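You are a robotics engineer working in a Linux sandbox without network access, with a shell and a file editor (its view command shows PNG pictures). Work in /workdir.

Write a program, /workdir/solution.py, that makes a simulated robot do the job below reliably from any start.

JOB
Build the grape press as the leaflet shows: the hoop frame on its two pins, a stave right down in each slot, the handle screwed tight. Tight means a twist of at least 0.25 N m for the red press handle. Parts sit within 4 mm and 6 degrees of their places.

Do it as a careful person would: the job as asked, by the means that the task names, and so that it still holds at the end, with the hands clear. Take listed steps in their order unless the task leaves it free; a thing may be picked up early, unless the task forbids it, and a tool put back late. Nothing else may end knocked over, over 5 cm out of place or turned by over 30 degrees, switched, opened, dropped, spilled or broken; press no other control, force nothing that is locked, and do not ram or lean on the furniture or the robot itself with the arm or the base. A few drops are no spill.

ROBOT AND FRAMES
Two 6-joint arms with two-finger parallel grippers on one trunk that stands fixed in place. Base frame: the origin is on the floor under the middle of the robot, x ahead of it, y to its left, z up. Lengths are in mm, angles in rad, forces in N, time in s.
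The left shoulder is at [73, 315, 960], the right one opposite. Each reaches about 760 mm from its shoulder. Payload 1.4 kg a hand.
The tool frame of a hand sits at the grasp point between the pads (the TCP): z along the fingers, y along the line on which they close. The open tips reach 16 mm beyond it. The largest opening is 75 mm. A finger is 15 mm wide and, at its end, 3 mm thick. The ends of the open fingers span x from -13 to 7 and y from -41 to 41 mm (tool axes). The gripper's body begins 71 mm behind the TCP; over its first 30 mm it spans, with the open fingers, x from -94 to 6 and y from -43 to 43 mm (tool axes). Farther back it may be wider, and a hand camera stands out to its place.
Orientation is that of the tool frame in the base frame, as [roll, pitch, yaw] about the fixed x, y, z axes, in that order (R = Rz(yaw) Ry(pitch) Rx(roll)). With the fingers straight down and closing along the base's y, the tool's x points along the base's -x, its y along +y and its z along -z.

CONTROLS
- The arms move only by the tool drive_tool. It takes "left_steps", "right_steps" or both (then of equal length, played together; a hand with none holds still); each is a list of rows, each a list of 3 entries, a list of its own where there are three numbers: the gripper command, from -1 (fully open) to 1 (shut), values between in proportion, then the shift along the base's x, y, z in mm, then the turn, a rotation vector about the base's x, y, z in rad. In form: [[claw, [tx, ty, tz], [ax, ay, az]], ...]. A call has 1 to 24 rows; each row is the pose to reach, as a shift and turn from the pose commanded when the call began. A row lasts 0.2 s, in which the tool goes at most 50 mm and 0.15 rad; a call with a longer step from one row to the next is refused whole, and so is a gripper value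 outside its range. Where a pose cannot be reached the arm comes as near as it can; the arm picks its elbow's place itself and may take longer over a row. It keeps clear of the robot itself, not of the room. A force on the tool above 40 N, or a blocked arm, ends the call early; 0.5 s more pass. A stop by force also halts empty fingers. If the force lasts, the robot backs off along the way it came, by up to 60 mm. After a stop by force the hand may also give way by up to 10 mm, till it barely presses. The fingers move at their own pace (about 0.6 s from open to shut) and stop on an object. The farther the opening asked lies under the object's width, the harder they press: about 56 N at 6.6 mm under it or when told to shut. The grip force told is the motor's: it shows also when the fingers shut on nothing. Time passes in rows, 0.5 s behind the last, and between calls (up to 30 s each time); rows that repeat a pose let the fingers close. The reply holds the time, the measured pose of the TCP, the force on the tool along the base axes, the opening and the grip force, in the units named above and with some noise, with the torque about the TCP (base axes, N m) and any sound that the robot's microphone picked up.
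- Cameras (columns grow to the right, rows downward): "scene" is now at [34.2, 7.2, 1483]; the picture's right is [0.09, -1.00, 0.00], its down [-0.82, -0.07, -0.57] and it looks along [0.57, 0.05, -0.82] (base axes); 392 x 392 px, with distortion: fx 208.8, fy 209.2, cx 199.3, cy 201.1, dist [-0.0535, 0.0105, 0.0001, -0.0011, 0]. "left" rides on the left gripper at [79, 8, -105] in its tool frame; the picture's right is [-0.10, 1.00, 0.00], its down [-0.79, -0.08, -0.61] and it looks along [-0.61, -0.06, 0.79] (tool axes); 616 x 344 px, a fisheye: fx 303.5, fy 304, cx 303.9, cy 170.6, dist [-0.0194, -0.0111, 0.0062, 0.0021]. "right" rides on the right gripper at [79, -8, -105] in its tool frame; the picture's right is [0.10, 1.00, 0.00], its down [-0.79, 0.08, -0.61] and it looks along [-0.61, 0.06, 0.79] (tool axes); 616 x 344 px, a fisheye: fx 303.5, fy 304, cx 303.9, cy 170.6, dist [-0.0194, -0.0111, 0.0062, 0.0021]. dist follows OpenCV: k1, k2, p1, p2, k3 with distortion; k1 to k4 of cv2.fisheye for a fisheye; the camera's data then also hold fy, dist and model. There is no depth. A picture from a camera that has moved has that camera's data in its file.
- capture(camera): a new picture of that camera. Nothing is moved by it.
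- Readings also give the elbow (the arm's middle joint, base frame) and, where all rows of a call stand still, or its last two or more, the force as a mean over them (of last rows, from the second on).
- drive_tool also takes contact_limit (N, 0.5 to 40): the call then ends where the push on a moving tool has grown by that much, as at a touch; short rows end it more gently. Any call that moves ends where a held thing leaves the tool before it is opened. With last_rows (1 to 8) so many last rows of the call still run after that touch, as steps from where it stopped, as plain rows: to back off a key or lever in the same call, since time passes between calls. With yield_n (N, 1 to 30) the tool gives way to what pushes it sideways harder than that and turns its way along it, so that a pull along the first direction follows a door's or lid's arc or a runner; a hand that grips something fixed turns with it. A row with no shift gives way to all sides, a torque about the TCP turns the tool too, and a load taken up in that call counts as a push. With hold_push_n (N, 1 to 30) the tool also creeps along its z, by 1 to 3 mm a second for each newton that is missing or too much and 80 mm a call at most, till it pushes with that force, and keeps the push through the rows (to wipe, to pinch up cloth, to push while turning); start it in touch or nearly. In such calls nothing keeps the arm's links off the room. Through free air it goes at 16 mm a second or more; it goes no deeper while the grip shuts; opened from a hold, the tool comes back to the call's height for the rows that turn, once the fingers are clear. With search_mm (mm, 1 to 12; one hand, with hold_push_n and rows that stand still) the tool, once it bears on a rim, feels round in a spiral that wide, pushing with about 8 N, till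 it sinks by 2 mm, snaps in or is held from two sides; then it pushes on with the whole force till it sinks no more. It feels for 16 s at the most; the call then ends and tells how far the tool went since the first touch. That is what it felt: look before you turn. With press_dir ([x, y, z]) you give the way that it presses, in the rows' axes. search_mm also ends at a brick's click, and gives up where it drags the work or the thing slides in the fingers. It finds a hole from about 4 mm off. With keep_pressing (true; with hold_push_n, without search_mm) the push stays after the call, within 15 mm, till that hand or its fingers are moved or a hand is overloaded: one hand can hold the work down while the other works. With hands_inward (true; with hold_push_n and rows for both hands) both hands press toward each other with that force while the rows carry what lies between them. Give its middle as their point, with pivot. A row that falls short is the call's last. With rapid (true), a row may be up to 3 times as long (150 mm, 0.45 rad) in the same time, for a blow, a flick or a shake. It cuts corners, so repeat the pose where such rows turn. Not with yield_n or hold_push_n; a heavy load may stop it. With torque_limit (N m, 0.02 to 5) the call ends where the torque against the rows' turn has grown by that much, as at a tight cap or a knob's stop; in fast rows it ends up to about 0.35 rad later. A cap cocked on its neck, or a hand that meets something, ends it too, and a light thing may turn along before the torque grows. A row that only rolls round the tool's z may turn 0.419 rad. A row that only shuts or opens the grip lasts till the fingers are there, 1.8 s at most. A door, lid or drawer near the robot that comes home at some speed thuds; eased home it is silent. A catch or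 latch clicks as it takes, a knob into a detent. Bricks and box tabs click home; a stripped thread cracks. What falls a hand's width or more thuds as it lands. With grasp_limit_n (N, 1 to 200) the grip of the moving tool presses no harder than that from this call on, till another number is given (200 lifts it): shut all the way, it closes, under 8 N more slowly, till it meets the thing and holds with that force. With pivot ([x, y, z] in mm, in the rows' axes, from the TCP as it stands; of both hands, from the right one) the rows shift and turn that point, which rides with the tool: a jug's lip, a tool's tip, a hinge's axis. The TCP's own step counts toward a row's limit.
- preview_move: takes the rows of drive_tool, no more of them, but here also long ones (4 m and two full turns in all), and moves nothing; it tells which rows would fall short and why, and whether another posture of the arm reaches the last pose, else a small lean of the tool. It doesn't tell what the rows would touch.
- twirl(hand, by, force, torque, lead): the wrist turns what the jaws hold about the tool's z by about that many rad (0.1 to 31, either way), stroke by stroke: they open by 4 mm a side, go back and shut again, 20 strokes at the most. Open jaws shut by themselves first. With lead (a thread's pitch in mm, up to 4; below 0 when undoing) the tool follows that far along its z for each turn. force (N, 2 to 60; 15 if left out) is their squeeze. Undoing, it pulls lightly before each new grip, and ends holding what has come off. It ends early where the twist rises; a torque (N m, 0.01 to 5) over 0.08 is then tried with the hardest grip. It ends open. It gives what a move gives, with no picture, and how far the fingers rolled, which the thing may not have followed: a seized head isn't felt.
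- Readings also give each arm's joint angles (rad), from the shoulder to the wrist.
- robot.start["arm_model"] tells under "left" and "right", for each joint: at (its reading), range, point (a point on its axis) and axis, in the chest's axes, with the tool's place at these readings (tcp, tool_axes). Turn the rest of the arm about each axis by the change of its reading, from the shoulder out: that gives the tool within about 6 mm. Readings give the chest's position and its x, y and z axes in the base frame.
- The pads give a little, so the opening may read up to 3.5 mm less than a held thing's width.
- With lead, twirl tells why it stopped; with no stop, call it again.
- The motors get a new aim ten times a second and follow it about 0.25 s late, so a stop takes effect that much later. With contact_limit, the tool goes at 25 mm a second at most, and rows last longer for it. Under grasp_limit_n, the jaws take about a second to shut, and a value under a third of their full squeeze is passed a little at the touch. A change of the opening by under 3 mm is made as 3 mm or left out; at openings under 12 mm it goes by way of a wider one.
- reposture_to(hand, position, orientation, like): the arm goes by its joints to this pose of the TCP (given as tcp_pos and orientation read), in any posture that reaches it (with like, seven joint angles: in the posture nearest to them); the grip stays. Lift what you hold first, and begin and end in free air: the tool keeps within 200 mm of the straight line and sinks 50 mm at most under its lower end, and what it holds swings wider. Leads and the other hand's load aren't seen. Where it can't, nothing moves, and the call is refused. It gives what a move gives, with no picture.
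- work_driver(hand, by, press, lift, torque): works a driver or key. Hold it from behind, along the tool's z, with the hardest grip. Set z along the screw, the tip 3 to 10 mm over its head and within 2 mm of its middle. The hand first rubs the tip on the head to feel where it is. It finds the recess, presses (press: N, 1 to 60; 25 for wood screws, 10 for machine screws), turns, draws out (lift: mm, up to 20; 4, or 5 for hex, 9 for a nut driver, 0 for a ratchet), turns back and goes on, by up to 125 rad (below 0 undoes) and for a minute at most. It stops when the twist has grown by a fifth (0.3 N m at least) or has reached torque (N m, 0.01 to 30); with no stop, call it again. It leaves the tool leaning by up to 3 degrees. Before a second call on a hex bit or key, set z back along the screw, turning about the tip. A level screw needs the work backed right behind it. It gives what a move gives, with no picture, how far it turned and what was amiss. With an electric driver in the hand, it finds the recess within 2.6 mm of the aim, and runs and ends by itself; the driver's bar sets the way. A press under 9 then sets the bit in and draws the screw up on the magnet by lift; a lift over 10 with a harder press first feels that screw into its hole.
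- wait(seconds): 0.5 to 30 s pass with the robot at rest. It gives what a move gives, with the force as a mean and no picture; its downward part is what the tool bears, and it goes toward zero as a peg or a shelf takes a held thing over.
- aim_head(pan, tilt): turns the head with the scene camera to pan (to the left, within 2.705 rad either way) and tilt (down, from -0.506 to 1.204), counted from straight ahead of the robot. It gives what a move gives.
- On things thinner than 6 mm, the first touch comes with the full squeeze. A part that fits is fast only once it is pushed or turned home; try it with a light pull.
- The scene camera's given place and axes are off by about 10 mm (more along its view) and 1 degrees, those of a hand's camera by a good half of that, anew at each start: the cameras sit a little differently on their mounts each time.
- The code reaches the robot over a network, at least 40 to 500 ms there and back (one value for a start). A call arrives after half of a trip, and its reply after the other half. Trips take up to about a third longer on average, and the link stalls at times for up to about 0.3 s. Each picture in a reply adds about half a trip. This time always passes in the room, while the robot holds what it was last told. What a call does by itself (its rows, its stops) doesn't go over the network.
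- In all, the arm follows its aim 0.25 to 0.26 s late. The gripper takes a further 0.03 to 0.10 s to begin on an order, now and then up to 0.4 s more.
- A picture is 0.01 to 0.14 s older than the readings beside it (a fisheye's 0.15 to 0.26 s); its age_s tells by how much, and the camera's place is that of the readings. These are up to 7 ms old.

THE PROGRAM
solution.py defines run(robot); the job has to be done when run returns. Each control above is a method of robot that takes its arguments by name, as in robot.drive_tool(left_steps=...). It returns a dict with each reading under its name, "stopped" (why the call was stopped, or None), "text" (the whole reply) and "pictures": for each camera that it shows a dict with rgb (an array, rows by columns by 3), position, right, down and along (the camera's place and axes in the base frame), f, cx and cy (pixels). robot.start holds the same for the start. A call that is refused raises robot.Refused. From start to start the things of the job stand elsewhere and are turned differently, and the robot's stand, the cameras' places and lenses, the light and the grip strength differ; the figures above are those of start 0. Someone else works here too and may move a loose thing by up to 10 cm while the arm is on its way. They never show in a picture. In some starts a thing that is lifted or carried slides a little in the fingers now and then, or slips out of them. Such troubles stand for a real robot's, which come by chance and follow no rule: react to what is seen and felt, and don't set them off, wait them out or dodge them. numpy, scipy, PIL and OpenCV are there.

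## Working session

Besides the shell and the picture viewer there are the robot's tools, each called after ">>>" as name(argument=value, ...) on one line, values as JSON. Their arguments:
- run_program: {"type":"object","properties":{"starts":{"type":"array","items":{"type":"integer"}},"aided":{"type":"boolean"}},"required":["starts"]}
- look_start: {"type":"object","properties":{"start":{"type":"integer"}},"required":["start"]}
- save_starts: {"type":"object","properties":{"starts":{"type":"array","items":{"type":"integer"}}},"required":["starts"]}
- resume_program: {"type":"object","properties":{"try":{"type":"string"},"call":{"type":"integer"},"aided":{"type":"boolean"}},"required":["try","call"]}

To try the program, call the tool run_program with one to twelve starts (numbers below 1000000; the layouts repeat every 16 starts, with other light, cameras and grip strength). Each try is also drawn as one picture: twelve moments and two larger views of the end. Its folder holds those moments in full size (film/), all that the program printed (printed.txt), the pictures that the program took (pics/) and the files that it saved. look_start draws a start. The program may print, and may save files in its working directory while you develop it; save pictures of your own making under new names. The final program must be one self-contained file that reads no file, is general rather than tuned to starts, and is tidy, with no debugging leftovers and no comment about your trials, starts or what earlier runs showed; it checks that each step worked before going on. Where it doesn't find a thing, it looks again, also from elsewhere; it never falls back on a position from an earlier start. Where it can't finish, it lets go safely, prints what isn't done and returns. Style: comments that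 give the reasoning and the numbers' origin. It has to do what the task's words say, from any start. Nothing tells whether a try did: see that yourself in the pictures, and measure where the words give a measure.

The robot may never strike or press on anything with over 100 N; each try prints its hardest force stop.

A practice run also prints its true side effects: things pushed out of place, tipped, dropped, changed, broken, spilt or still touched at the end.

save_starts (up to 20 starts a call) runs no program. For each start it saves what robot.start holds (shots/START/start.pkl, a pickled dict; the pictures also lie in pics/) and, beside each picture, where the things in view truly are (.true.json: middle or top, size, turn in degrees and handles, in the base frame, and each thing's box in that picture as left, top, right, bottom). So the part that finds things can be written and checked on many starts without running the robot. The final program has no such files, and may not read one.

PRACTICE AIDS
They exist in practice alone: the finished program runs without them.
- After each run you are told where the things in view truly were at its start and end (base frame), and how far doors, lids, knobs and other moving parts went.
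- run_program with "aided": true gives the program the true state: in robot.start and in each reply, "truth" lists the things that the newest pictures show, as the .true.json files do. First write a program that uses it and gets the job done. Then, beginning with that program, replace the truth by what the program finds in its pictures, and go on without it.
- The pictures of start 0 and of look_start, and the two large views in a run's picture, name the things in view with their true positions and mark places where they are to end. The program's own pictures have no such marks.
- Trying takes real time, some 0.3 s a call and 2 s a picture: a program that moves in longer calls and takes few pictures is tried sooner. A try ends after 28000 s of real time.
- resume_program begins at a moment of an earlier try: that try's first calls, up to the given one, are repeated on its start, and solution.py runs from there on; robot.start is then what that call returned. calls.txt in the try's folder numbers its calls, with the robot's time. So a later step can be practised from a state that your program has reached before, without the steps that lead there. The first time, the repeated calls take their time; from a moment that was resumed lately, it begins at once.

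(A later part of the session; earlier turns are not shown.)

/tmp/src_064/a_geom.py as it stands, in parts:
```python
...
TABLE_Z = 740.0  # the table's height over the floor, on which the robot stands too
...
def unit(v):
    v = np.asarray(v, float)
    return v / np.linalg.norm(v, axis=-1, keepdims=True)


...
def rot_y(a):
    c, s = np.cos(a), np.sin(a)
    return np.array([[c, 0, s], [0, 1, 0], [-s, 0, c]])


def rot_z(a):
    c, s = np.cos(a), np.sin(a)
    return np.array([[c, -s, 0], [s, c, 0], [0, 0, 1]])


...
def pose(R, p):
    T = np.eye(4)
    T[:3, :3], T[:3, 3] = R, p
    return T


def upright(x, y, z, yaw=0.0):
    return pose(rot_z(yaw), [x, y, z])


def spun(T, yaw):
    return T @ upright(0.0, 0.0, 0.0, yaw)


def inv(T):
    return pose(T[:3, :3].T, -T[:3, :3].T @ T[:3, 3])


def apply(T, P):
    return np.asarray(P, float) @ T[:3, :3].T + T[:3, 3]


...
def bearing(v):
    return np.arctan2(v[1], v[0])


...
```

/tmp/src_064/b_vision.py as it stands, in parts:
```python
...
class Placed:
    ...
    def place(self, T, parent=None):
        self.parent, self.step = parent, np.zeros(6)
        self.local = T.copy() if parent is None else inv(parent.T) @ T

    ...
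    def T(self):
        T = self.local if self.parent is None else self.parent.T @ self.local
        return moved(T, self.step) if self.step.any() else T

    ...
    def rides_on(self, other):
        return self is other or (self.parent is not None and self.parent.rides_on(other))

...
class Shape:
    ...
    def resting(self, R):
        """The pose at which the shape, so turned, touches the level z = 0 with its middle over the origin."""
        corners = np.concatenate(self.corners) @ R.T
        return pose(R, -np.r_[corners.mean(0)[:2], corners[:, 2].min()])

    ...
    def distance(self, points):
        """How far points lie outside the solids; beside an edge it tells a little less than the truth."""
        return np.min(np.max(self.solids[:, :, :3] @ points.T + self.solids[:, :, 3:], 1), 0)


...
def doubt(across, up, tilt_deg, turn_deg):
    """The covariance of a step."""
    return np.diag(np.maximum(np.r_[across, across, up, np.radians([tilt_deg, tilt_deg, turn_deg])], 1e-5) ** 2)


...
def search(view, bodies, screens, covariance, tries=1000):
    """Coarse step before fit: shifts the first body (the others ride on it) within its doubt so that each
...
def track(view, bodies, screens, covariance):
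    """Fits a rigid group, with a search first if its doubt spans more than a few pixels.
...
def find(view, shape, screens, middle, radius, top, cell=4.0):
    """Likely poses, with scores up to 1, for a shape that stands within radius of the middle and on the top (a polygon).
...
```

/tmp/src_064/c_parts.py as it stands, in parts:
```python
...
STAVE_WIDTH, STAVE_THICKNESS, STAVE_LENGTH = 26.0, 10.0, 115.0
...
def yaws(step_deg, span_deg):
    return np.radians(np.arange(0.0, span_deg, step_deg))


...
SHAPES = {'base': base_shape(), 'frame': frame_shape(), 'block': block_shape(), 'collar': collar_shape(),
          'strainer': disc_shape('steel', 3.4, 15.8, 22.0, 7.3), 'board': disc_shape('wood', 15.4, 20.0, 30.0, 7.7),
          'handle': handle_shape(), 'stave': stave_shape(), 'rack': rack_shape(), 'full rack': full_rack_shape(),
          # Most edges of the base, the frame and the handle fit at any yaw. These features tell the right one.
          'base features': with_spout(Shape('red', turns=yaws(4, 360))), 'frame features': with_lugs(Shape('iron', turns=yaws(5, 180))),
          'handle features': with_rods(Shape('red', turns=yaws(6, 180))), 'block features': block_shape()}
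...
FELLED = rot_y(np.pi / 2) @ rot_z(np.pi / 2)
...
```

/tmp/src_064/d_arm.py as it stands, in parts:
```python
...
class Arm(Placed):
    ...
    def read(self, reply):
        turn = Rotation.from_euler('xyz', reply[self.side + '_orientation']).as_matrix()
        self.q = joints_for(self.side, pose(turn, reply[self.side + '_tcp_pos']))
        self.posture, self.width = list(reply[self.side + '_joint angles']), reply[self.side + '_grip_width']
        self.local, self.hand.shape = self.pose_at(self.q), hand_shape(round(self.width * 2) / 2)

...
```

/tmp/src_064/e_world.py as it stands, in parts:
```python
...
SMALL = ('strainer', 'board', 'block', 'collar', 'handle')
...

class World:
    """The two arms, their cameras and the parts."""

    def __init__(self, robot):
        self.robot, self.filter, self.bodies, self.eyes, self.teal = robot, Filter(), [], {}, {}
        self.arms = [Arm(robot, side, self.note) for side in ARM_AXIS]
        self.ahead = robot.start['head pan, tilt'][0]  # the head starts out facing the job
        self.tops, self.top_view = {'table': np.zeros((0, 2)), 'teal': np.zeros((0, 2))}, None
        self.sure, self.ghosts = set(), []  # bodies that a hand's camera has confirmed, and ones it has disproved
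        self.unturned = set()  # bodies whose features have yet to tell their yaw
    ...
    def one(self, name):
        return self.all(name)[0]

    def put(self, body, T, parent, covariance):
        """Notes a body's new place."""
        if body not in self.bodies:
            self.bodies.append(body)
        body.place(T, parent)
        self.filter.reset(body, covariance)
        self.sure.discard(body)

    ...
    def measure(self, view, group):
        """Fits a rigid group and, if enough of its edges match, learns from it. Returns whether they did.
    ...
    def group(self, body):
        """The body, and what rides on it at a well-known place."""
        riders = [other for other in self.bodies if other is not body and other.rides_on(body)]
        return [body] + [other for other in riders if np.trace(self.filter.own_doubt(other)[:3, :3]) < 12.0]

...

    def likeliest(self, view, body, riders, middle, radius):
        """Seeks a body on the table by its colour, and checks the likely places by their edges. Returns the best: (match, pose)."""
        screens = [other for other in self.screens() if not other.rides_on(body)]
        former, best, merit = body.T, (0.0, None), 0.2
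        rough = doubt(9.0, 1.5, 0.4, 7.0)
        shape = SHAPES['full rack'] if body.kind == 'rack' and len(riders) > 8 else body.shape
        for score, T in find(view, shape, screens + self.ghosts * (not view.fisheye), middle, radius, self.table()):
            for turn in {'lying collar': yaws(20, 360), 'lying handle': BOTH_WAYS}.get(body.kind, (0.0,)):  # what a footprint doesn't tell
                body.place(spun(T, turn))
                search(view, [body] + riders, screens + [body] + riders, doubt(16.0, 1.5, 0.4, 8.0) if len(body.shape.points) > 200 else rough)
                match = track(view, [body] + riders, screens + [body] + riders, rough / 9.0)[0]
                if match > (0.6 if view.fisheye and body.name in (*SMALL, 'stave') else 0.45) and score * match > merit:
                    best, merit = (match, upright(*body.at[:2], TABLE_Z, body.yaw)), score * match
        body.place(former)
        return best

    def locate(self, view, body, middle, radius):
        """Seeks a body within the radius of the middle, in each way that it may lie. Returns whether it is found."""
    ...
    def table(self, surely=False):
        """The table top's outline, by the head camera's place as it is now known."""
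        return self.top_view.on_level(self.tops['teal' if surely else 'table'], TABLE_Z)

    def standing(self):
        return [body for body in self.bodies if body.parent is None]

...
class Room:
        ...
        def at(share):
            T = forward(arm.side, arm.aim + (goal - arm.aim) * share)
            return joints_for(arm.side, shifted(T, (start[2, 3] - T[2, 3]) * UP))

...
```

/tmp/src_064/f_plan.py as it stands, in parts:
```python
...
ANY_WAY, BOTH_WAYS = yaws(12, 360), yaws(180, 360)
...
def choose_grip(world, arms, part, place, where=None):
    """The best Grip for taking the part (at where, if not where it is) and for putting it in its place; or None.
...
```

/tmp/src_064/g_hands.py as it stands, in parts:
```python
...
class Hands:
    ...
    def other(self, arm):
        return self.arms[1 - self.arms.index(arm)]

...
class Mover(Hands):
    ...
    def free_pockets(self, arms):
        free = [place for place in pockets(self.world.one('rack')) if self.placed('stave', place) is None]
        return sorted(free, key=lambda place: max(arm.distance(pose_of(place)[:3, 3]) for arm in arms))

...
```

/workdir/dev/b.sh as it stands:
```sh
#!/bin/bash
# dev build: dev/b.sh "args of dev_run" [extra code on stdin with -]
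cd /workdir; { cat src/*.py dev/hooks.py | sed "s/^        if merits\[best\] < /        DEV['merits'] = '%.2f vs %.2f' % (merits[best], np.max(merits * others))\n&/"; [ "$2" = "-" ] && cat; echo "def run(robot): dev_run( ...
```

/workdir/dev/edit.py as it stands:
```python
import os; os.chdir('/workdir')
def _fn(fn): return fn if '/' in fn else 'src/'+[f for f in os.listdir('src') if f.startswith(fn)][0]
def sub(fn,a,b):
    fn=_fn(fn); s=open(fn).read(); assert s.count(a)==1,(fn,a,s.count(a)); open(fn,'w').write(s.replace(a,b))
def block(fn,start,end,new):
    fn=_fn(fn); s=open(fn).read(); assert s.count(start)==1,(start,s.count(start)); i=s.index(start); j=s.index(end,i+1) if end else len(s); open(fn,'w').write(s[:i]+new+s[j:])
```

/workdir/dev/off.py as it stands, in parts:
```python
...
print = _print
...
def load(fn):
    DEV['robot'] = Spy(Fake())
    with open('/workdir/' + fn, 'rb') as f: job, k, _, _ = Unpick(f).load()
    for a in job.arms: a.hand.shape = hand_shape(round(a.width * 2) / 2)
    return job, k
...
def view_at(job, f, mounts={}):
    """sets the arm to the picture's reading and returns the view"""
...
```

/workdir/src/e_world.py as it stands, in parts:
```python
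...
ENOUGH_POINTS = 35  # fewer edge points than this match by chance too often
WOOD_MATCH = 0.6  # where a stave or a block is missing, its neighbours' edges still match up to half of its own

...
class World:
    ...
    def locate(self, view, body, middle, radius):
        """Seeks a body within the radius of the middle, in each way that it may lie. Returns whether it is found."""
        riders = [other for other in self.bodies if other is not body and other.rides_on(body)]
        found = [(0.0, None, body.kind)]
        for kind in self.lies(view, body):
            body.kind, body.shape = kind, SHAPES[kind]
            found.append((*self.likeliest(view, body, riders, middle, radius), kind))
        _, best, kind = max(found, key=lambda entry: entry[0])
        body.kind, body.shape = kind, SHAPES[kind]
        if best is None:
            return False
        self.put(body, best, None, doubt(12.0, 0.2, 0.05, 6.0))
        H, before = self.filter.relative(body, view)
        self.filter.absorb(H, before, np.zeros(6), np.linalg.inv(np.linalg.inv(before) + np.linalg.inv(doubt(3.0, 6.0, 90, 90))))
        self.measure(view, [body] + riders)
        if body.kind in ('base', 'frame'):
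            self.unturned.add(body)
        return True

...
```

```bash
cd /workdir; cat src/b_vision.py
```

```text
# ----------------------------------------------------------------------------------------------
# Pictures, and fitting of known shapes to their edges
# ----------------------------------------------------------------------------------------------

class Placed:
    """Something with a pose T. It may ride on a parent, and a fit that is under way shifts it by step."""

    def place(self, T, parent=None):
        self.parent, self.step = parent, np.zeros(6)
        self.local = T.copy() if parent is None else inv(parent.T) @ T

    @property
    def T(self):
        T = self.local if self.parent is None else self.parent.T @ self.local
        return moved(T, self.step) if self.step.any() else T

    @property
    def at(self):
        return self.T[:3, 3]

    @property
    def yaw(self):
        return bearing(self.T[:3, 0])

    def rides_on(self, other):
        return self is other or (self.parent is not None and self.parent.rides_on(other))

    def slopes(self):
        """The steps per unit of its errors. These are a step in the parent's axes."""
        return np.eye(6) if self.parent is None else np.kron(np.eye(2), self.parent.T[:3, :3])

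    def correct(self, change):
        self.local = moved(self.local, change)


class View(Placed):
    """One picture with its lens. T is the camera's pose (columns: right, down, along)."""

    def __init__(self, pic, teal=None):
        self.rgb = np.ascontiguousarray(pic['rgb'])
        self.focal = np.array([pic['f'], pic.get('fy', pic['f'])], float)
        self.centre = np.array([pic['cx'], pic['cy']], float)
        self.dist = np.asarray(pic['dist'], float)
        self.fisheye = pic.get('model') == 'fisheye'
        u, _, vt = np.linalg.svd(np.c_[pic['right'], pic['down'], pic['along']])
        self.given = pose(u @ vt, pic['position'])
        self.place(self.given)
        # A root of the intensity shows the edges of the dark frame as well as those of pale wood.
        self.soft = cv2.GaussianBlur(self.rgb.astype(np.float32), (0, 0), 0.7)
        r, g, b = cv2.split(np.sqrt(self.soft + 12.0) * 20.0)
        tone = cv2.merge([(r + g + b) / 3.0, r - g, 0.6 * ((r + g) / 2.0 - b)])
        self.gx = cv2.Sobel(tone, cv2.CV_32F, 1, 0, ksize=3, scale=0.125)
        self.gy = cv2.Sobel(tone, cv2.CV_32F, 0, 1, ksize=3, scale=0.125)
        logs = np.log(self.soft + 10.0)
        self.colour = np.dstack([logs[..., 0] - logs[..., 1], logs[..., 1] - logs[..., 2], self.soft[..., 1]])
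        self.teal = self.table_colour(teal)
        self.stuff = self.stuff_maps()

    def table_colour(self, known):
        """The table top's (log red/green, log green/blue, green): the white balance for all else."""
        colour = self.colour[4::6, 4::6].reshape(-1, 3)
        colour = colour[colour[:, 2] > 70.0]
        # Nothing else in the room is nearly as poor in red as the table top.
        limit = np.percentile(colour[:, 0], 5) + 0.05 if known is None else known[0] + 0.04
        top = colour[colour[:, 0] < limit]
        if len(top) < 60:
            return known if known is not None else np.array([-0.17, 0.07, 160.0])
        return np.median(top, 0) if known is None else np.r_[known[:2], np.median(top[:, 2])]

    def stuff_maps(self):
        """For each material, how much each pixel looks like it (0 to 1).

        Against the table, the two log ratios rise by about (0.6, 0.55) on wood, (1.4, 0) on red paint,
        (0.4, 1) on brass and (0.3, 0.1) on bare steel; the dark parts are less than half as bright."""
        bright = self.colour[..., 2] / self.teal[2]
        # Sunlight bleaches the top: where it is 1.5 times as bright, its first ratio is 0.15 higher.
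        warm = self.colour[..., 0] - self.teal[0] - 0.15 * ramp(bright, 1.0, 1.5)
        yellow = self.colour[..., 1] - self.teal[1]
        red = ramp(warm - yellow, 0.35, 0.75) * ramp(warm, 0.4, 0.8)
        wood = ramp(warm + yellow, 0.4, 0.75) * ramp(yellow, 0.12, 0.3) * (1 - red)
        plain = (1 - red) * (1 - wood)
        grey = ramp(warm, 0.08, 0.22)
        maps = {'red': red, 'wood': wood, 'brass': wood * ramp(yellow - warm, -0.3, 0.1),
                'steel': grey * plain * ramp(bright, 0.15, 0.35) * ramp(bright, 1.4, 1.1),
                'iron': np.maximum(ramp(bright, 0.55, 0.35), ramp(warm, 0.04, 0.14) * ramp(bright, 1.0, 0.75)) * plain,
                'black': ramp(bright, 0.7, 0.4) * plain, 'table': (1 - grey) * ramp(bright, 0.3, 0.5),
                'teal': ramp(self.colour[..., 0] - self.teal[0], 0.14, 0.06) * ramp(bright, 0.3, 0.5)}
        return {name: m.astype(np.float32) for name, m in maps.items()}

    def lens(self, X):
        """Pixels of points given in the camera's own axes."""
        k = self.dist
        if self.fisheye:
            r = np.hypot(X[..., 0], X[..., 1]) + 1e-9
            t = np.minimum(np.arctan2(r, X[..., 2]), 1.5)
            t2 = t * t
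            xy = X[..., :2] * (t * (1 + t2 * (k[0] + t2 * (k[1] + t2 * (k[2] + t2 * k[3])))) / r)[..., None]
        else:
            z = np.maximum(X[..., 2], 1.0)
            a, b = X[..., 0] / z, X[..., 1] / z
            r2 = a * a + b * b
            g = 1 + r2 * (k[0] + r2 * (k[1] + r2 * k[4]))
            xy = np.stack([a * g + 2 * k[2] * a * b + k[3] * (r2 + 2 * a * a),
                           b * g + k[2] * (r2 + 2 * b * b) + 2 * k[3] * a * b], -1)
        return xy * self.focal + self.centre

    def project(self, P):
        return self.lens(apply(inv(self.T), P))

    def rays(self, uv):
        """Unit directions, in the base frame, of the given pixels."""
        K = np.array([[self.focal[0], 0, self.centre[0]], [0, self.focal[1], self.centre[1]], [0, 0, 1]])
        uv = np.asarray(uv, float).reshape(-1, 1, 2)
        xy = (cv2.fisheye.undistortPoints if self.fisheye else cv2.undistortPoints)(uv, K, self.dist)
        return unit(np.c_[xy.reshape(-1, 2), np.ones(len(uv))]) @ self.T[:3, :3].T

    def on_level(self, uv, z):
        d = self.rays(uv)
        return self.at + d * ((z - self.at[2]) / np.minimum(d[:, 2], -1e-3))[:, None]

    def inside(self, uv, margin=3.0):
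        h, w = self.rgb.shape[:2]
        ok = (uv[..., 0] > margin) & (uv[..., 0] < w - 1 - margin) & (uv[..., 1] > margin) & (uv[..., 1] < h - 1 - margin)
        if self.fisheye:  # the lens's circle ends a little over 310 px from the centre
            ok &= np.linalg.norm(uv - self.centre, axis=-1) < 300.0
        return ok

    def edge_strength(self, uv, normal):
        """Change of tone across the normals at the pixels, less a share of the change along them."""
        gx, gy = lookup(self.gx, uv), lookup(self.gy, uv)
        nx, ny = normal[..., :1], normal[..., 1:]
        across = np.linalg.norm(gx * nx + gy * ny, axis=-1)
        along = np.linalg.norm(gy * nx - gx * ny, axis=-1)
        return np.maximum(across - 0.7 * along, 0.0)


def lookup(image, uv):
    """Interpolated values of an image at an array of pixels."""
    flat = np.asarray(uv, np.float32).reshape(-1, 2)
    n = len(flat)
    grid = np.zeros((n // 1024 + 1, 1024, 2), np.float32)  # remap takes only a 2D map of bounded size
    grid.reshape(-1, 2)[:n] = flat
    out = cv2.remap(image, grid, None, cv2.INTER_LINEAR, borderMode=cv2.BORDER_REPLICATE)
    return out.reshape((-1,) + image.shape[2:])[:n].reshape(uv.shape[:-1] + image.shape[2:])


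class Shape:
    """A part as the camera sees it: sharp edges, outlines of round stretches, and convex solids that hide."""
    SPACING = 3.0  # mm between the points that stand for an edge
    PLANES = 12    # faces of each solid; fewer are padded

    def __init__(self, stuff, levels=None, turns=(0.0,), crowded=False):
        """For find: two heights at which the footprint shows, the yaws to try, and whether it stands among others."""
        self.stuff, self.levels, self.turns, self.crowded = stuff, levels, turns, crowded
        self.points, self.tangents = np.zeros((0, 3)), np.zeros((0, 3))
        self.rounds, self.balls = [], []
        self.solids, self.corners = np.zeros((0, self.PLANES + 2, 4)), []

    def line(self, a, b):
        a, b = np.asarray(a, float), np.asarray(b, float)
        n = max(1, int(np.linalg.norm(b - a) / self.SPACING + 0.37))
        self.points = np.r_[self.points, a + (b - a) * ((np.arange(n) + 0.5) / n)[:, None]]
        self.tangents = np.r_[self.tangents, np.tile(unit(b - a), (n, 1))]

    def loop(self, corners):
        for a, b in zip(corners, np.roll(corners, -1, 0)):
            self.line(a, b)

    def circle(self, r, z, at=(0.0, 0.0), start=0.0, end=2 * np.pi):
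        n = max(10, int((end - start) * r / self.SPACING + 0.37))
        a = start + (np.arange(n) + 0.5) * (end - start) / n
        self.points = np.r_[self.points, np.c_[at[0] + r * np.cos(a), at[1] + r * np.sin(a), np.full(n, z)]]
        self.tangents = np.r_[self.tangents, np.c_[-np.sin(a), np.cos(a), np.zeros(n)]]

    def solid(self, corners):
        self.corners.append(np.asarray(corners, float))
        self.box = np.array([extreme(np.concatenate(self.corners), 0) for extreme in (np.min, np.max)])
        planes = ConvexHull(self.corners[-1]).equations
        planes = planes[np.unique(np.round(planes * [50, 50, 50, 1] + 0.123), axis=0, return_index=True)[1]]
        self.solids = np.r_[self.solids, np.resize(planes, (1, self.PLANES + 2, 4))]

    def prism(self, outline, z0, z1, edges=True):
        low, high = (np.c_[outline, np.full(len(outline), z)] for z in (z0, z1))
        self.solid(np.r_[low, high])
        if edges:
            self.loop(low)
            self.loop(high)
            for a, b in zip(low, high):
                self.line(a, b)

    def cone(self, r0, z0, r1, z1, at=(0.0, 0.0), rims=(True, True), hides=True):
        """An upright cylinder or cone."""
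        self.rounds.append((np.array([at[0], at[1], z0]), np.array([at[0], at[1], z1]), r0, r1))
        for wanted, r, z in zip(rims, (r0, r1), (z0, z1)):
            if wanted:
                self.circle(r, z, at)
        if hides:
            a = np.arange(self.PLANES) * 2 * np.pi / self.PLANES
            self.solid(np.concatenate([np.c_[at[0] + r * np.cos(a), at[1] + r * np.sin(a), np.full(len(a), z)]
                                       for r, z in ((r0, z0), (r1, z1))]))

    def resting(self, R):
        """The pose at which the shape, so turned, touches the level z = 0 with its middle over the origin."""
        corners = np.concatenate(self.corners) @ R.T
        return pose(R, -np.r_[corners.mean(0)[:2], corners[:, 2].min()])

    def laid(self, R, levels, turns=(0.0,)):
        """The shape of the part when it rests so turned."""
        shape, T = Shape(self.stuff, levels, turns), self.resting(R)
        shape.points, shape.tangents = apply(T, self.points), self.tangents @ R.T
        shape.rounds = [(apply(T, a), apply(T, b), r0, r1) for a, b, r0, r1 in self.rounds]
        shape.balls = [(apply(T, middle), r) for middle, r in self.balls]
        for corners in self.corners:
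            shape.solid(apply(T, corners))
        return shape

    def edges_from(self, eye):
        """Edge points and their directions for a camera at eye (in the shape's own frame)."""
        points, tangents = [self.points], [self.tangents]
        for a, b, r0, r1 in self.rounds:
            length = np.linalg.norm(b - a)
            axis = (b - a) / length
            height = (eye - a) @ axis
            off = eye - a - height * axis
            away = np.linalg.norm(off) + 1e-9
            cos = (r0 + (r1 - r0) * height / length) / away
            if abs(cos) < 0.97:
                n = max(1, int(length / self.SPACING + 0.37))
                for side in (-1, 1):
                    out = (cos * off + side * np.sqrt(1 - cos * cos) * np.cross(axis, off)) / away
                    p, q = a + r0 * out, b + r1 * out
                    points.append(p + (q - p) * ((np.arange(n) + 0.5) / n)[:, None])
                    tangents.append(np.tile(unit(q - p), (n, 1)))
        for middle, r in self.balls:
            sight = unit(eye - middle)
            u = unit(np.cross(sight, [1.0, 0.0, 1e-3]))
            v = np.cross(sight, u)
            a = np.linspace(-2.2, 2.2, 13)[:, None] + (np.pi / 2 if v @ (middle * [1, 1, 0]) > 0 else -np.pi / 2)
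            points.append(middle + r * (np.cos(a) * u + np.sin(a) * v))
            tangents.append(np.cos(a) * v - np.sin(a) * u)
        return np.concatenate(points), np.concatenate(tangents)

    def hides(self, eye, points, grow):
        """Which points lie behind the solids (grown by grow mm), all in the shape's own frame."""
        hidden = np.zeros(len(points), bool)
        rays = (points - eye).astype(np.float32)
        for planes in self.solids.astype(np.float32):
            room = (grow - planes[:, :3] @ eye - planes[:, 3]).astype(np.float32)
            rate = rays @ planes[:, :3].T
            t = room / np.where(np.abs(rate) < 1e-6, 1e-6, rate)
            enter = np.where(rate < -1e-6, t, 0.0).max(1)
            leave = np.where(rate > -1e-6, t, 1.0).min(1)
            hidden |= enter < np.minimum(leave, 1.0)
        return hidden

    def distance(self, points):
        """How far points lie outside the solids; beside an edge it tells a little less than the truth."""
        return np.min(np.max(self.solids[:, :, :3] @ points.T + self.solids[:, :, 3:], 1), 0)


class Body(Placed):
    """A shape at a pose. A fit leaves in it how many of its edge points were in sight, and the share that matched."""

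    def __init__(self, kind, shape, T, parent=None):
        self.kind, self.shape, self.seen, self.match = kind, shape, 0, 0.0
        self.name = kind  # this stays, while the kind also tells how a part lies after a fall
        self.place(T, parent)

    @property
    def middle(self):
        return apply(self.T, self.shape.box.mean(0))

    def footprint(self):
        return hull(apply(self.T, np.concatenate(self.shape.corners)))

    def outline(self, view):
        """The pixels of the body's solids, each as a convex polygon."""
        to_camera = inv(view.T) @ self.T
        solids = [apply(to_camera, corners) for corners in self.shape.corners]
        return [cv2.convexHull(np.clip(view.lens(X), -2e3, 2e3).round().astype(np.int32)) for X in solids if X[:, 2].min() > 5.0]


def doubt(across, up, tilt_deg, turn_deg):
    """The covariance of a step."""
    return np.diag(np.maximum(np.r_[across, across, up, np.radians([tilt_deg, tilt_deg, turn_deg])], 1e-5) ** 2)


def carried(covariance, lever):
    """The covariance of a step, told for a point that lies lever away."""
    H = np.eye(6)
    H[:3, 3:] = np.cross(np.eye(3), lever).T
    return H @ covariance @ H.T


def visible_edges(view, body, screens):
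    """The edge points of a body that the camera has in sight, and their directions (body's frame)."""
    T, camera = body.T, view.at
    eye = apply(inv(T), camera)
    points, tangents = body.shape.edges_from(eye)
    keep = view.inside(view.project(apply(T, points))) & (np.abs(np.sum(unit(points - eye) * tangents, 1)) < 0.97)
    points, tangents = points[keep], tangents[keep]
    for screen in [body] + [other for other in screens if other is not body]:
        if len(points):
            to_screen = inv(screen.T)
            start, ends = apply(to_screen, camera), apply(to_screen @ T, points)
            low, high = screen.shape.box
            if np.all(np.minimum(start, ends.min(0)) < high) and np.all(np.maximum(start, ends.max(0)) > low):
                keep = ~screen.shape.hides(start, ends, 1.0 if screen.kind == 'hand' and screen is not body else -0.4)
                points, tangents = points[keep], tangents[keep]
    return points, tangents


def image_normals(view, T, points, tangents):
    uv = view.project(apply(T, points))
    d = unit(view.project(apply(T, points + 0.5 * tangents)) - uv + 1e-12)
    return uv, np.stack([-d[..., 1], d[..., 0]], -1)


def pixel_slopes(view, P, normal, pivot):
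    """The pixels of the points P, and how far they move along their normals per step about the pivot."""
    uv = view.project(P + 0.1 * np.eye(4, 3, -1)[:, None])
    slope = np.sum((uv[1:] - uv[0]) * normal, -1).T / 0.1
    return uv[0], np.c_[slope, np.cross(P - pivot, slope)]


def outlines(view, bodies, screens):
    """The bodies' visible outlines: for each point its material, place, and the way out in the picture."""
    found = []
    for body in bodies:
        points, tangents = visible_edges(view, body, screens)
        if len(points):
            T = body.T
            uv, normal = image_normals(view, T, points, tangents)
            rays = view.rays(np.r_[uv - 2.0 * normal, uv + 2.0 * normal])
            hit = np.zeros(len(rays), bool)
            for alike in (other for other in bodies if other.shape.stuff == body.shape.stuff):
                back = inv(alike.T)
                hit |= alike.shape.hides(apply(back, view.at), apply(back, view.at + 3000.0 * rays), 0.3)
            side, P = 1.0 * hit[:len(uv)] - hit[len(uv):], apply(T, points)
            found += [(body.shape.stuff, P[k], normal[k] * side[k]) for k in np.flatnonzero(side)]
    return found


def search(view, bodies, screens, covariance, tries=1000):
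    """Coarse step before fit: shifts the first body (the others ride on it) within its doubt so that each
    outline has its material inside and not outside. Returns that contrast, up to 1."""
    rng = np.random.default_rng(0)
    found = outlines(view, bodies, screens)
    if len(found) < 8:
        return 0.0
    stuffs, P, normal = (np.array(column) for column in zip(*found[::len(found) // 160 + 1]))
    pivot, root = bodies[0].at, np.linalg.cholesky(covariance)
    best, width = np.zeros((1, 6)), 1.0
    for gap in (4.0, 3.0, 2.0, 1.5):
        draws = best[rng.integers(len(best), size=tries)] + rng.normal(size=(tries, 6)) * width
        draws[:len(best)] = best
        steps = draws @ root.T
        turns = Rotation.from_rotvec(steps[:, 3:]).as_matrix()
        uv = view.project((P - pivot) @ turns.transpose(0, 2, 1) + pivot + steps[:, None, :3])
        contrast = np.zeros(tries)
        for stuff in sorted(set(stuffs)):
            own = stuffs == stuff
            blurred = cv2.GaussianBlur(view.stuff[stuff], (0, 0), 0.6 * gap)
            at, out = uv[:, own], gap * normal[own]
            contrast += np.sum(lookup(blurred, at - out) - lookup(blurred, at + out), 1) / len(P)
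        order = np.argsort(0.003 * np.sum(draws ** 2, 1) - contrast)
        best, width = draws[order[:12]], width * 0.35
    bodies[0].step = bodies[0].step + steps[order[0]]
    return float(contrast[order[0]])


def find_edges(view, uv, normal, reach):
    """The three best edges within reach px across each point: their pixels and weights."""
    steps = np.arange(-reach - 1, reach + 1.01, 0.5)
    at = uv[:, None] + steps[:, None] * normal[:, None]
    along = np.stack([normal[:, 1], -normal[:, 0]], -1)[:, None]
    s = sum(view.edge_strength(at + k * along, normal[:, None]) for k in (-1.0, 0.0, 1.0)) / 3.0
    before, here, after = s[:, :-2], s[:, 1:-1], s[:, 2:]
    peak = np.where((here > before) & (here >= after) & (here > 1.5), here, 0.0)
    best = np.argsort(-peak, 1)[:, :3]
    before, here, after, peak = (np.take_along_axis(a, best, 1) for a in (before, here, after, peak))
    offset = steps[1:-1][best] + np.clip(0.25 * (after - before) / np.maximum(2 * here - before - after, 1e-6), -0.3, 0.3)
    weight = peak ** 2 / (peak ** 2 + 25.0) * np.sqrt(peak / (peak[:, :1] + 1e-6))
    return uv[:, None] + offset[..., None] * normal[:, None], weight


def fit(view, bodies, screens, covariance, reach):
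    """Sets the first body's step so that the bodies' edges lie on the picture's; returns the covariance that remains.

    Each edge point weighs the edges near it by strength and closeness, in a window that narrows from
    reach px to about one."""
    anchor, prior = bodies[0], np.linalg.inv(covariance)
    A = prior
    for window in ([reach] if reach > 3.5 else []) + [3.0, 2.0]:
        sights = [visible_edges(view, body, screens) for body in bodies]
        owner = np.concatenate([np.full(len(points), k) for k, (points, _) in enumerate(sights)])
        points, tangents = (np.concatenate([sight[k] @ body.T[:3, :3].T + (1 - k) * (body.at - anchor.at)
                                            for body, sight in zip(bodies, sights)]) @ anchor.T[:3, :3] for k in (0, 1))
        matched = np.zeros(len(points), bool)
        if len(points):
            uv, normal = image_normals(view, anchor.T, points, tangents)
            found, weight = find_edges(view, uv, normal, window)
            for sigma in np.geomspace(0.55 * window, max(0.6, 0.22 * window), 5):
                uv, J = pixel_slopes(view, apply(anchor.T, points), normal, anchor.at)
                gaps = np.sum((found - uv[:, None]) * normal[:, None], -1)
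                w = weight * np.exp(-0.5 * (gaps / sigma) ** 2)
                gap = np.sum(w * gaps, 1) / (w.sum(1) + 1e-9)
                # Neighbouring points err alike: each counts as good to 1.2 px only, and less where there are many.
                trust = w.sum(1) / (w.sum(1) + 0.15) / 1.2 ** 2 / (1.0 + len(points) / 150.0)
                A = prior + J.T @ (J * trust[:, None])
                anchor.step = anchor.step + np.linalg.solve(A, J.T @ (trust * gap) - prior @ anchor.step)
            matched = np.max(weight * (np.abs(gaps) < 1.0), 1) > 0.25
        for k, body in enumerate(bodies):
            body.seen = int(np.sum(owner == k))
            body.match = np.sum(matched[owner == k]) / max(body.seen, 1)
    return np.linalg.inv(A)


def track(view, bodies, screens, covariance):
    """Fits a rigid group, with a search first if its doubt spans more than a few pixels.
    Returns the share of its edge points that match, and the covariance that remains."""
    P, tangents = bodies[0].shape.edges_from(apply(inv(bodies[0].T), view.at))
    uv, normal = image_normals(view, bodies[0].T, P, tangents)
    J = pixel_slopes(view, apply(bodies[0].T, P), normal, bodies[0].at)[1][view.inside(uv)]
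    blur = np.sqrt(np.sum((J @ covariance) * J) / max(len(J), 1))
    if blur > 2.5:
        search(view, bodies, screens, covariance)
    remaining = fit(view, bodies, screens, covariance, min(2.0 + 2.0 * blur, 6.0))
    return sum(body.match * body.seen for body in bodies) / max(sum(body.seen for body in bodies), 1), remaining


def find(view, shape, screens, middle, radius, top, cell=4.0):
    """Likely poses, with scores up to 1, for a shape that stands within radius of the middle and on the top (a polygon).

    Seen on its levels, the picture shows its material over its footprint and the table around that."""
    size = np.abs(shape.box[:, :2]).max() * 1.2 + 18.0
    k, n = int(size / cell), int((radius + size) / cell)
    X, Y = np.meshgrid(middle[0] + cell * np.arange(-n, n + 1), middle[1] + cell * np.arange(-n, n + 1))
    covered = np.zeros(view.rgb.shape[:2], np.uint8)
    for screen in screens:
        for polygon in screen.outline(view):
            cv2.fillConvexPoly(covered, polygon, 1)
    free = 1.0 - cv2.dilate(covered, np.ones((3, 3))).astype(np.float32)
    layers = np.dstack([free, view.stuff[shape.stuff], 1.0 - view.stuff['table']])
    pixels = [view.project(np.dstack([X, Y, np.full(X.shape, TABLE_Z + z)])) for z in shape.levels]
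    levels = np.min([lookup(layers, uv) * view.inside(uv)[..., None] for uv in pixels], 0)
    sight, own, strange = (np.ascontiguousarray(levels[..., 0] * layer) for layer in (1.0, levels[..., 1], levels[..., 2]))
    wrong = own if shape.crowded else (2 * own + strange) / 3
    patch = np.stack(np.meshgrid(*[cell * np.arange(-k, k + 1)] * 2, [shape.levels[0]]), -1).reshape(-1, 3)
    allowed = (np.hypot(X - middle[0], Y - middle[1]) <= radius) & (depth_in(top, np.dstack([X, Y])) > 5.0)
    scores = []
    for yaw in shape.turns:
        outside = shape.distance(patch @ rot_z(yaw)).reshape(2 * k + 1, 2 * k + 1)
        inner, ring = (mask.astype(np.float32) / mask.sum() for mask in (outside < 0.0, (outside > 4.0) & (outside < 14.0)))
        seen, good, ring_seen, bad = (cv2.filter2D(layer, -1, mask) for layer, mask in
                                      ((sight, inner), (own, inner), (sight, ring), (wrong, ring)))
        scores.append((good / (0.8 * seen + 0.2) - bad / (0.8 * ring_seen + 0.2)) * (allowed & (seen > 0.35)))
    score, turn = np.max(scores, 0), np.argmax(scores, 0)
    likely = []
    while len(likely) < 3 and score.max() > max(0.15, 0.6 * likely[0][0] if likely else 0.0):
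        i = np.unravel_index(np.argmax(score), score.shape)
        likely.append((float(score[i]), upright(X[i], Y[i], TABLE_Z, shape.turns[turn[i]])))
        score[np.hypot(X - X[i], Y - Y[i]) < 22.0] = 0.0
    return likely
```

```bash
cd /workdir; cat > /tmp/e2.py <<'E'
exec(open('/workdir/dev/edit.py').read())
sub('e',"""class World:
""",'''def propped(T, eye, angle):
    """The pose of a lying stave with one end raised by the angle toward the eye, from where it then looks much the same."""
    foot = apply(T, [-STAVE_LENGTH / 2, 0.0, 0.0])
    along = Rotation.from_rotvec(angle * unit(np.cross(T[:3, 0], eye - foot))).apply(T[:3, 0])
    return pose(rot_z(bearing(along)) @ rot_y(-np.arcsin(along[2])), foot + along * STAVE_LENGTH / 2)


def guesses(kind, T, view):
    """The poses that a part may have whose footprint shows at T."""
    if kind == 'lying stave' and view.fisheye:
        return [T] + [propped(spun(T, turn), view.at, angle) for turn in BOTH_WAYS for angle in np.arange(0.25, 1.0, 0.12)]
    return [spun(T, turn) for turn in {'lying collar': yaws(20, 360), 'lying handle': BOTH_WAYS}.get(kind, (0.0,))]


class World:
''')
block('e',"            for turn in {'lying collar': yaws(20, 360), 'lying handle': BOTH_WAYS}.get(body.kind, (0.0,)):","        body.place(former)\n        return best",
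'''            for guess in guesses(body.kind, T, view):
                body.place(guess)
                search(view, [body] + riders, screens + [body] + riders, doubt(16.0, 1.5, 0.4, 8.0) if len(body.shape.points) > 200 else rough)
                match = track(view, [body] + riders, screens + [body] + riders, rough / 9.0)[0]
                print(body.at.round(), round(np.degrees(body.yaw)), round(np.degrees(np.arcsin(body.T[2,0]))), round(match,2), body.seen, round(self.gap_beside(body),1))
                if match > (0.6 if view.fisheye and body.name in (*SMALL, 'stave') else 0.45) and score * match > merit:
                    best, merit = (match, upright(*body.at[:2], TABLE_Z, body.yaw)), score * match
''')
sub('e',"""    def likeliest(""",'''    def gap_beside(self, body):
        """How far a body is from the nearest other thing on the table."""
        return min(other.shape.distance(apply(inv(other.T) @ body.T, body.shape.points)).min() for other in self.standing() if other is not body)

    def likeliest(''')
E
python /tmp/e2.py; sed -n '/def likeliest/,/def locate/p' src/e_world.py; ls runs/064_start221/pics | tail -22; cat > /tmp/t2.py <<'E'
exec(open('/workdir/dev/off.py').read())
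job,_=load('runs/064_start221/fail.pkl'); w=job.world
b=[b for b in w.bodies if b.kind=='lying stave'][0]
print(len(b.shape.points))
for f in sorted(glob.glob('/workdir/runs/064_start221/pics/*_left.json'))[-3:-1]:
    v=view_at(job,f); print(f)
    for o in (w.one('rack'),job.base): w.measure(v,w.group(o))
    w.likeliest(v,b,[],b.at,130.)
E
python /tmp/t2.py
```

```text
    def likeliest(self, view, body, riders, middle, radius):
        """Seeks a body on the table by its colour, and checks the likely places by their edges. Returns the best: (match, pose)."""
        screens = [other for other in self.screens() if not other.rides_on(body)]
        former, best, merit = body.T, (0.0, None), 0.2
        rough = doubt(9.0, 1.5, 0.4, 7.0)
        shape = SHAPES['full rack'] if body.kind == 'rack' and len(riders) > 8 else body.shape
        for score, T in find(view, shape, screens + self.ghosts * (not view.fisheye), middle, radius, self.table()):
            for guess in guesses(body.kind, T, view):
                body.place(guess)
                search(view, [body] + riders, screens + [body] + riders, doubt(16.0, 1.5, 0.4, 8.0) if len(body.shape.points) > 200 else rough)
                match = track(view, [body] + riders, screens + [body] + riders, rough / 9.0)[0]
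                print(body.at.round(), round(np.degrees(body.yaw)), round(np.degrees(np.arcsin(body.T[2,0]))), round(match,2), body.seen, round(self.gap_beside(body),1))
                if match > (0.6 if view.fisheye and body.name in (*SMALL, 'stave') else 0.45) and score * match > merit:
                    best, merit = (match, upright(*body.at[:2], TABLE_Z, body.yaw)), score * match
        body.place(former)
        return best

    def locate(self, view, body, middle, radius):
635_left.json
635_left.png
637_left.json
637_left.png
641_scene.json
641_scene.png
644_left.json
644_left.png
646_left.json
646_left.png
650_scene.json
650_scene.png
653_left.json
653_left.png
655_left.json
655_left.png
659_left.json
659_left.png
660_right.json
660_right.png
661_scene.json
661_scene.png
232
/workdir/runs/064_start221/pics/653_left.json
[414. 155. 740.] 116 0 0.38 95 -3.9
[412. 158. 754.] 122 14 0.5 108 -1.6
[410. 157. 760.] 124 21 0.53 113 1.8
[405. 163. 766.] 126 27 0.45 132 1.6
[414. 140. 772.] 127 34 0.22 102 -3.2
[413. 135. 777.] 127 41 0.33 107 -2.8
[419. 131. 782.] 135 47 0.15 46 -3.0
[420. 128. 786.] 138 54 0.14 42 -3.3
[414. 154. 754.] -65 14 0.57 93 -3.3
[412. 153. 760.] -67 21 0.57 118 -3.2
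[410. 153. 767.] -70 27 0.62 146 -1.7
[407. 154. 772.] -72 34 0.67 159 -1.6
[405. 156. 778.] -75 41 0.63 161 2.1
[402. 160. 782.] -78 47 0.48 163 2.0
[396. 165. 786.] -84 54 0.4 156 1.0
[404. 178. 740.] 116 0 0.37 82 -9.8
[410. 160. 754.] 123 14 0.5 112 -3.2
[406. 164. 760.] 124 21 0.5 119 3.8
[402. 168. 766.] 126 27 0.48 135 2.9
[398. 171. 772.] 129 34 0.39 147 3.6
[395. 174. 777.] 130 40 0.29 163 4.6
[404. 153. 782.] 136 47 0.38 113 -2.8
[406. 151. 786.] 139 53 0.12 42 -3.3
[401. 178. 754.] -65 14 0.46 97 -13.3
[398. 179. 760.] -67 21 0.49 102 -14.0
[395. 180. 766.] -69 27 0.39 111 -14.4
[392. 183. 772.] -71 34 0.43 114 -14.9
[389. 183. 777.] -75 40 0.47 119 -14.4
[385. 189. 782.] -77 47 0.26 150 -14.3
[382. 191. 786.] -82 53 0.41 141 -14.3
[394. 197. 740.] 116 0 0.26 88 -9.8
[392. 194. 754.] 120 14 0.25 139 -11.0
[402. 172. 760.] 125 21 0.43 122 2.9
[401. 170. 766.] 127 27 0.45 138 4.1
[397. 174. 772.] 129 34 0.43 150 5.1
[393. 178. 777.] 130 41 0.33 165 6.9
[391. 182. 782.] 132 47 0.25 166 9.5
[394. 170. 786.] 139 53 0.16 69 3.9
[390. 198. 754.] -65 14 0.46 87 -14.7
[387. 199. 760.] -67 21 0.4 90 -14.6
[384. 201. 766.] -69 27 0.41 93 -14.9
[383. 200. 772.] -72 34 0.38 105 -15.0
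[380. 202. 777.] -75 41 0.36 107 -14.5
[378. 202. 782.] -75 47 0.25 112 -14.5
[373. 209. 786.] -74 53 0.12 115 -14.7
/workdir/runs/064_start221/pics/655_left.json
[399. 182. 740.] 109 0 0.68 84 -9.8
[405. 161. 754.] 111 14 0.66 119 -3.4
[403. 165. 761.] 112 21 0.63 134 4.6
[401. 170. 767.] 112 28 0.59 143 4.8
[398. 175. 773.] 113 35 0.62 157 6.5
[396. 180. 778.] 114 41 0.59 166 7.5
[400. 166. 783.] 119 48 0.37 115 2.0
[405. 153. 787.] 122 55 0.14 42 -3.4
[397. 184. 754.] -72 14 0.82 76 -13.3
[396. 185. 761.] -72 21 0.76 93 -14.7
[395. 187. 767.] -73 28 0.75 100 -14.4
[393. 188. 773.] -74 35 0.69 101 -15.0
[394. 185. 778.] -75 41 0.37 110 -14.4
[390. 194. 783.] -75 48 0.44 116 -14.2
[387. 203. 787.] -77 55 0.38 114 -14.9
[411. 148. 740.] 109 0 0.66 99 2.0
[408. 153. 754.] 111 14 0.66 113 -0.1
[406. 157. 760.] 112 21 0.61 127 2.7
[403. 162. 767.] 112 28 0.62 134 2.1
[402. 165. 772.] 113 35 0.56 146 1.9
[413. 130. 778.] 114 41 0.51 107 -2.9
[416. 127. 783.] 118 48 0.1 42 -2.6
[417. 123. 787.] 120 55 0.07 42 -3.5
[409. 150. 754.] -72 14 0.75 85 -3.3
[410. 145. 761.] -73 21 0.68 106 -3.2
[408. 150. 767.] -73 28 0.73 132 -1.7
[406. 154. 773.] -74 35 0.85 143 -1.8
[404. 157. 778.] -75 41 0.92 142 1.7
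[403. 159. 783.] -77 48 0.85 154 3.1
[402. 158. 787.] -79 55 0.66 164 9.1
[391. 206. 740.] 109 0 0.58 73 -9.8
[392. 198. 754.] 111 14 0.43 141 -10.8
[392. 195. 761.] 112 21 0.53 137 -4.1
[399. 174. 767.] 112 28 0.59 147 6.7
[397. 179. 773.] 113 35 0.57 166 7.6
[395. 184. 778.] 114 41 0.61 166 9.3
[392. 190. 783.] 115 48 0.61 166 12.8
[390. 195. 787.] 117 55 0.38 112 11.7
[388. 208. 754.] -71 14 0.74 70 -14.8
[388. 208. 761.] -72 21 0.7 73 -14.6
[386. 209. 767.] -73 28 0.42 88 -14.7
[384. 215. 773.] -74 35 0.39 96 -14.9
[383. 217. 778.] -75 41 0.35 108 -14.5
[380. 223. 783.] -77 48 0.28 111 -14.3
[379. 227. 787.] -78 55 0.17 115 -14.9
```

```bash
cd /workdir; cat > /tmp/e3.py <<'E'
exec(open('/workdir/dev/edit.py').read())
block('e',"    def likeliest(","    def locate(",
'''    def likeliest(self, view, body, riders, middle, radius):
        """Seeks a body on the table by its colour, and checks the likely places by their edges. Returns the best: (match, pose)."""
        group, screens = [body] + riders, [other for other in self.screens() if not other.rides_on(body)]
        former, best, merit = body.T, (0.0, None), 0.2
        rough = doubt(9.0, 1.5, 0.4, 7.0)
        shape = SHAPES['full rack'] if body.kind == 'rack' and len(riders) > 8 else body.shape
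        for score, T in find(view, shape, screens + self.ghosts * (not view.fisheye), middle, radius, self.table()):
            for guess in guesses(body.kind, T, view):
                body.place(guess)
                search(view, group, screens + group, doubt(16.0, 1.5, 0.4, 8.0) if len(body.shape.points) > 200 else rough)
                match = track(view, group, screens + group, rough / 9.0 + PROP_DOUBT * is_propped(guess))[0]
                rests = not is_propped(guess) or abs(self.gap_beside(body)) < 4.0
                if rests and match > (0.6 if view.fisheye and body.name in (*SMALL, 'stave') else 0.45) and score * match > merit:
                    best, merit = (match, body.T if is_propped(guess) else upright(*body.at[:2], TABLE_Z, body.yaw)), score * match
        body.place(former)
        return best

''')
sub('e',"self.put(body, best, None, doubt(12.0, 0.2, 0.05, 6.0))","self.put(body, best, None, doubt(12.0, 0.2, 0.05, 6.0) + PROP_DOUBT * is_propped(best))")
sub('e','''def guesses(kind, T, view):
    """The poses that a part may have whose footprint shows at T."""
    if kind == 'lying stave' and view.fisheye:
''','''def is_propped(T):
    return T[2, 0] > 0.01


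def guesses(kind, T, view):
    """The poses that a part may have whose footprint shows at T."""
    if kind == 'lying stave' and view.fisheye:  # one end may have come to rest on the pan or the rack
''')
sub('e',"""WOOD_MATCH = 0.6 ""","""PROP_DOUBT = doubt(0.0, 2.0, 2.0, 0.0)  # what is added for a stave that doesn't lie flat
WOOD_MATCH = 0.6 """)
E
python /tmp/e3.py; cat > /tmp/t2.py <<'E'
exec(open('/workdir/dev/off.py').read())
import time
job,_=load('runs/064_start221/fail.pkl'); w=job.world
b=[b for b in w.bodies if b.kind=='lying stave'][0]
for f in sorted(glob.glob('/workdir/runs/064_start221/pics/*_left.json'))[-7:-1]:
    v=view_at(job,f); t=time.time()
    for o in (w.one('rack'),job.base): w.measure(v,w.group(o))
    print(w.measure(v,[b]),round(b.match,2),end=' ')
    print(w.locate(v,b,b.at,130.), b.at.round(1), round(np.degrees(b.yaw)), round(np.degrees(np.arcsin(b.T[2,0]))), round(b.match,2), b.seen, round(time.time()-t,1))
w.lean=0.2
g=choose_grip(w,job.arms,b,None); print(g and (g.hold, g.turn, (spun(b.T,g.turn)@g.G).round(2)))
tipped=inv(SHAPES['stave'].resting(FELLED))
for p in job.free_pockets([job.arms[0]]):
    g=choose_grip(w,job.arms,b,p._replace(tipped=tipped)); print(g and g.hold)
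E
python /tmp/t2.py
```

```text
False 0.18 True [404.  157.6 780.4] -74 39 0.9 146 5.7
True 0.89 True [403.6 158.8 780.4] -75 40 0.93 136 6.4
True 0.9 True [404.1 158.4 780.4] -75 39 0.92 146 5.8
True 0.92 True [405.  156.2 776.9] -74 34 0.94 139 6.5
True 0.8 True [404.1 157.5 780.2] -74 39 0.9 146 5.9
True 0.91 True [403.7 158.5 780.5] -75 40 0.93 137 6.3
(Hold(heading=0.0, x=40.0, y=0.0, tips=2.5, width=26.0, opening=40.0, cost=0.0), np.float64(0.0), array([[ -0.2,   0.9,   0.3, 406.5],
       [  0.6,   0.3,  -0.7, 142.7],
       [ -0.8,   0.1,  -0.6, 819.2],
       [  0. ,   0. ,   0. ,   1. ]]))
None
None
None
None
None
None
None
None
None
None
None
Hold(heading=0.0, x=40.0, y=0.0, tips=2.5, width=26.0, opening=40.0, cost=0.0)
```

```bash
cd /workdir; dev/b.sh "resume='/workdir/runs/064_start221/ck20.pkl', last=20"
```

```text
(no output)
```

>>> resume_program(try="064_start221", call=522)

```text
start 221: the program ran to its end; ended at 1386 s after 133 calls; force stops 1, the hardest at 40 N; side effects: none; picture: runs/068_start221/film.png
truly, at the start (base frame, mm): grape press base middle [530.0, 59.0, 830.0], turned -93.0 degrees; steel strainer middle [606.0, -188.0, 751.0], turned 96.0 degrees; round pressing board middle [595.0, -357.0, 755.0], turned -180.0 degrees; pressing block middle [483.0, -143.0, 749.0], turned -92.0 degrees; pressing block middle [396.0, -157.0, 749.0], turned -73.0 degrees; pressing block middle [313.0, -83.0, 749.0], turned -95.0 degrees; brass thrust collar middle [355.0, -254.0, 751.0], turned 13.0 degrees; slotted hoop frame middle [565.0, 329.0, 782.0], turned -91.0 degrees; oak stave middle [321.0, 440.0, 802.0], turned -87.0 degrees; oak stave middle [324.0, 398.0, 802.0], turned -87.0 degrees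; oak stave middle [326.0, 356.0, 802.0], turned -87.0 degrees; oak stave middle [328.0, 314.0, 802.0], turned -87.0 degrees; oak stave middle [331.0, 272.0, 802.0], turned -87.0 degrees; oak stave middle [333.0, 230.0, 802.0], turned -87.0 degrees; oak stave middle [373.0, 443.0, 802.0], turned -87.0 degrees; oak stave middle [375.0, 401.0, 802.0], turned -87.0 degrees
truly, at the end (base frame, mm): grape press base middle [447.0, 40.0, 830.0], turned -92.0 degrees; pressing block middle [458.0, 41.0, 835.0], turned -90.0 degrees; pressing block middle [457.0, 39.0, 871.0], turned -93.0 degrees; pressing block middle [458.0, 41.0, 853.0], turned 0.0 degrees; brass thrust collar middle [355.0, -254.0, 751.0], turned 13.0 degrees; slotted hoop frame middle [458.0, 39.0, 816.0], turned -92.0 degrees; oak stave middle [456.0, -28.0, 832.0], turned 178.0 degrees; oak stave middle [516.0, 4.0, 832.0], turned -122.0 degrees; oak stave middle [518.0, 72.0, 832.0], turned 118.0 degrees; oak stave middle [461.0, 108.0, 832.0], turned -2.0 degrees; oak stave middle [400.0, 75.0, 832.0], turned -122.0 degrees; oak stave middle [390.0, 42.0, 832.0], turned -92.0 degrees; oak stave middle [491.0, -20.0, 832.0], turned -152.0 degrees; oak stave middle [526.0, 37.0, 832.0], turned -92.0 degrees; oak stave middle [494.0, 97.0, 832.0], turned 148.0 degrees; oak stave middle [426.0, 100.0, 832.0], turned -151.0 degrees
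stave 12: no stave is to be found
stave 12: stopped in row 3 (left hand): the force on the tool passed its limit at 40 N (the readings are from after the stop); the commanded pose is now the measured one
stave 12: the fingers came down on the lying stave
stave 12: the fingers came down on the lying stave
stave 12: the fingers came down on the lying stave
stave 12: the fingers came down on the lying stave
stave 12: the fingers came down on the lying stave
stave 12: the fingers came down on the lying stave
, arguments): job.withdraw(); raise RuntimeError('gave up ' + name)
                                                               ^^^^^^^^^^^^^^^^^^^^^^^^^^^^^^^^^^^^^
RuntimeError: gave up stave 12
```

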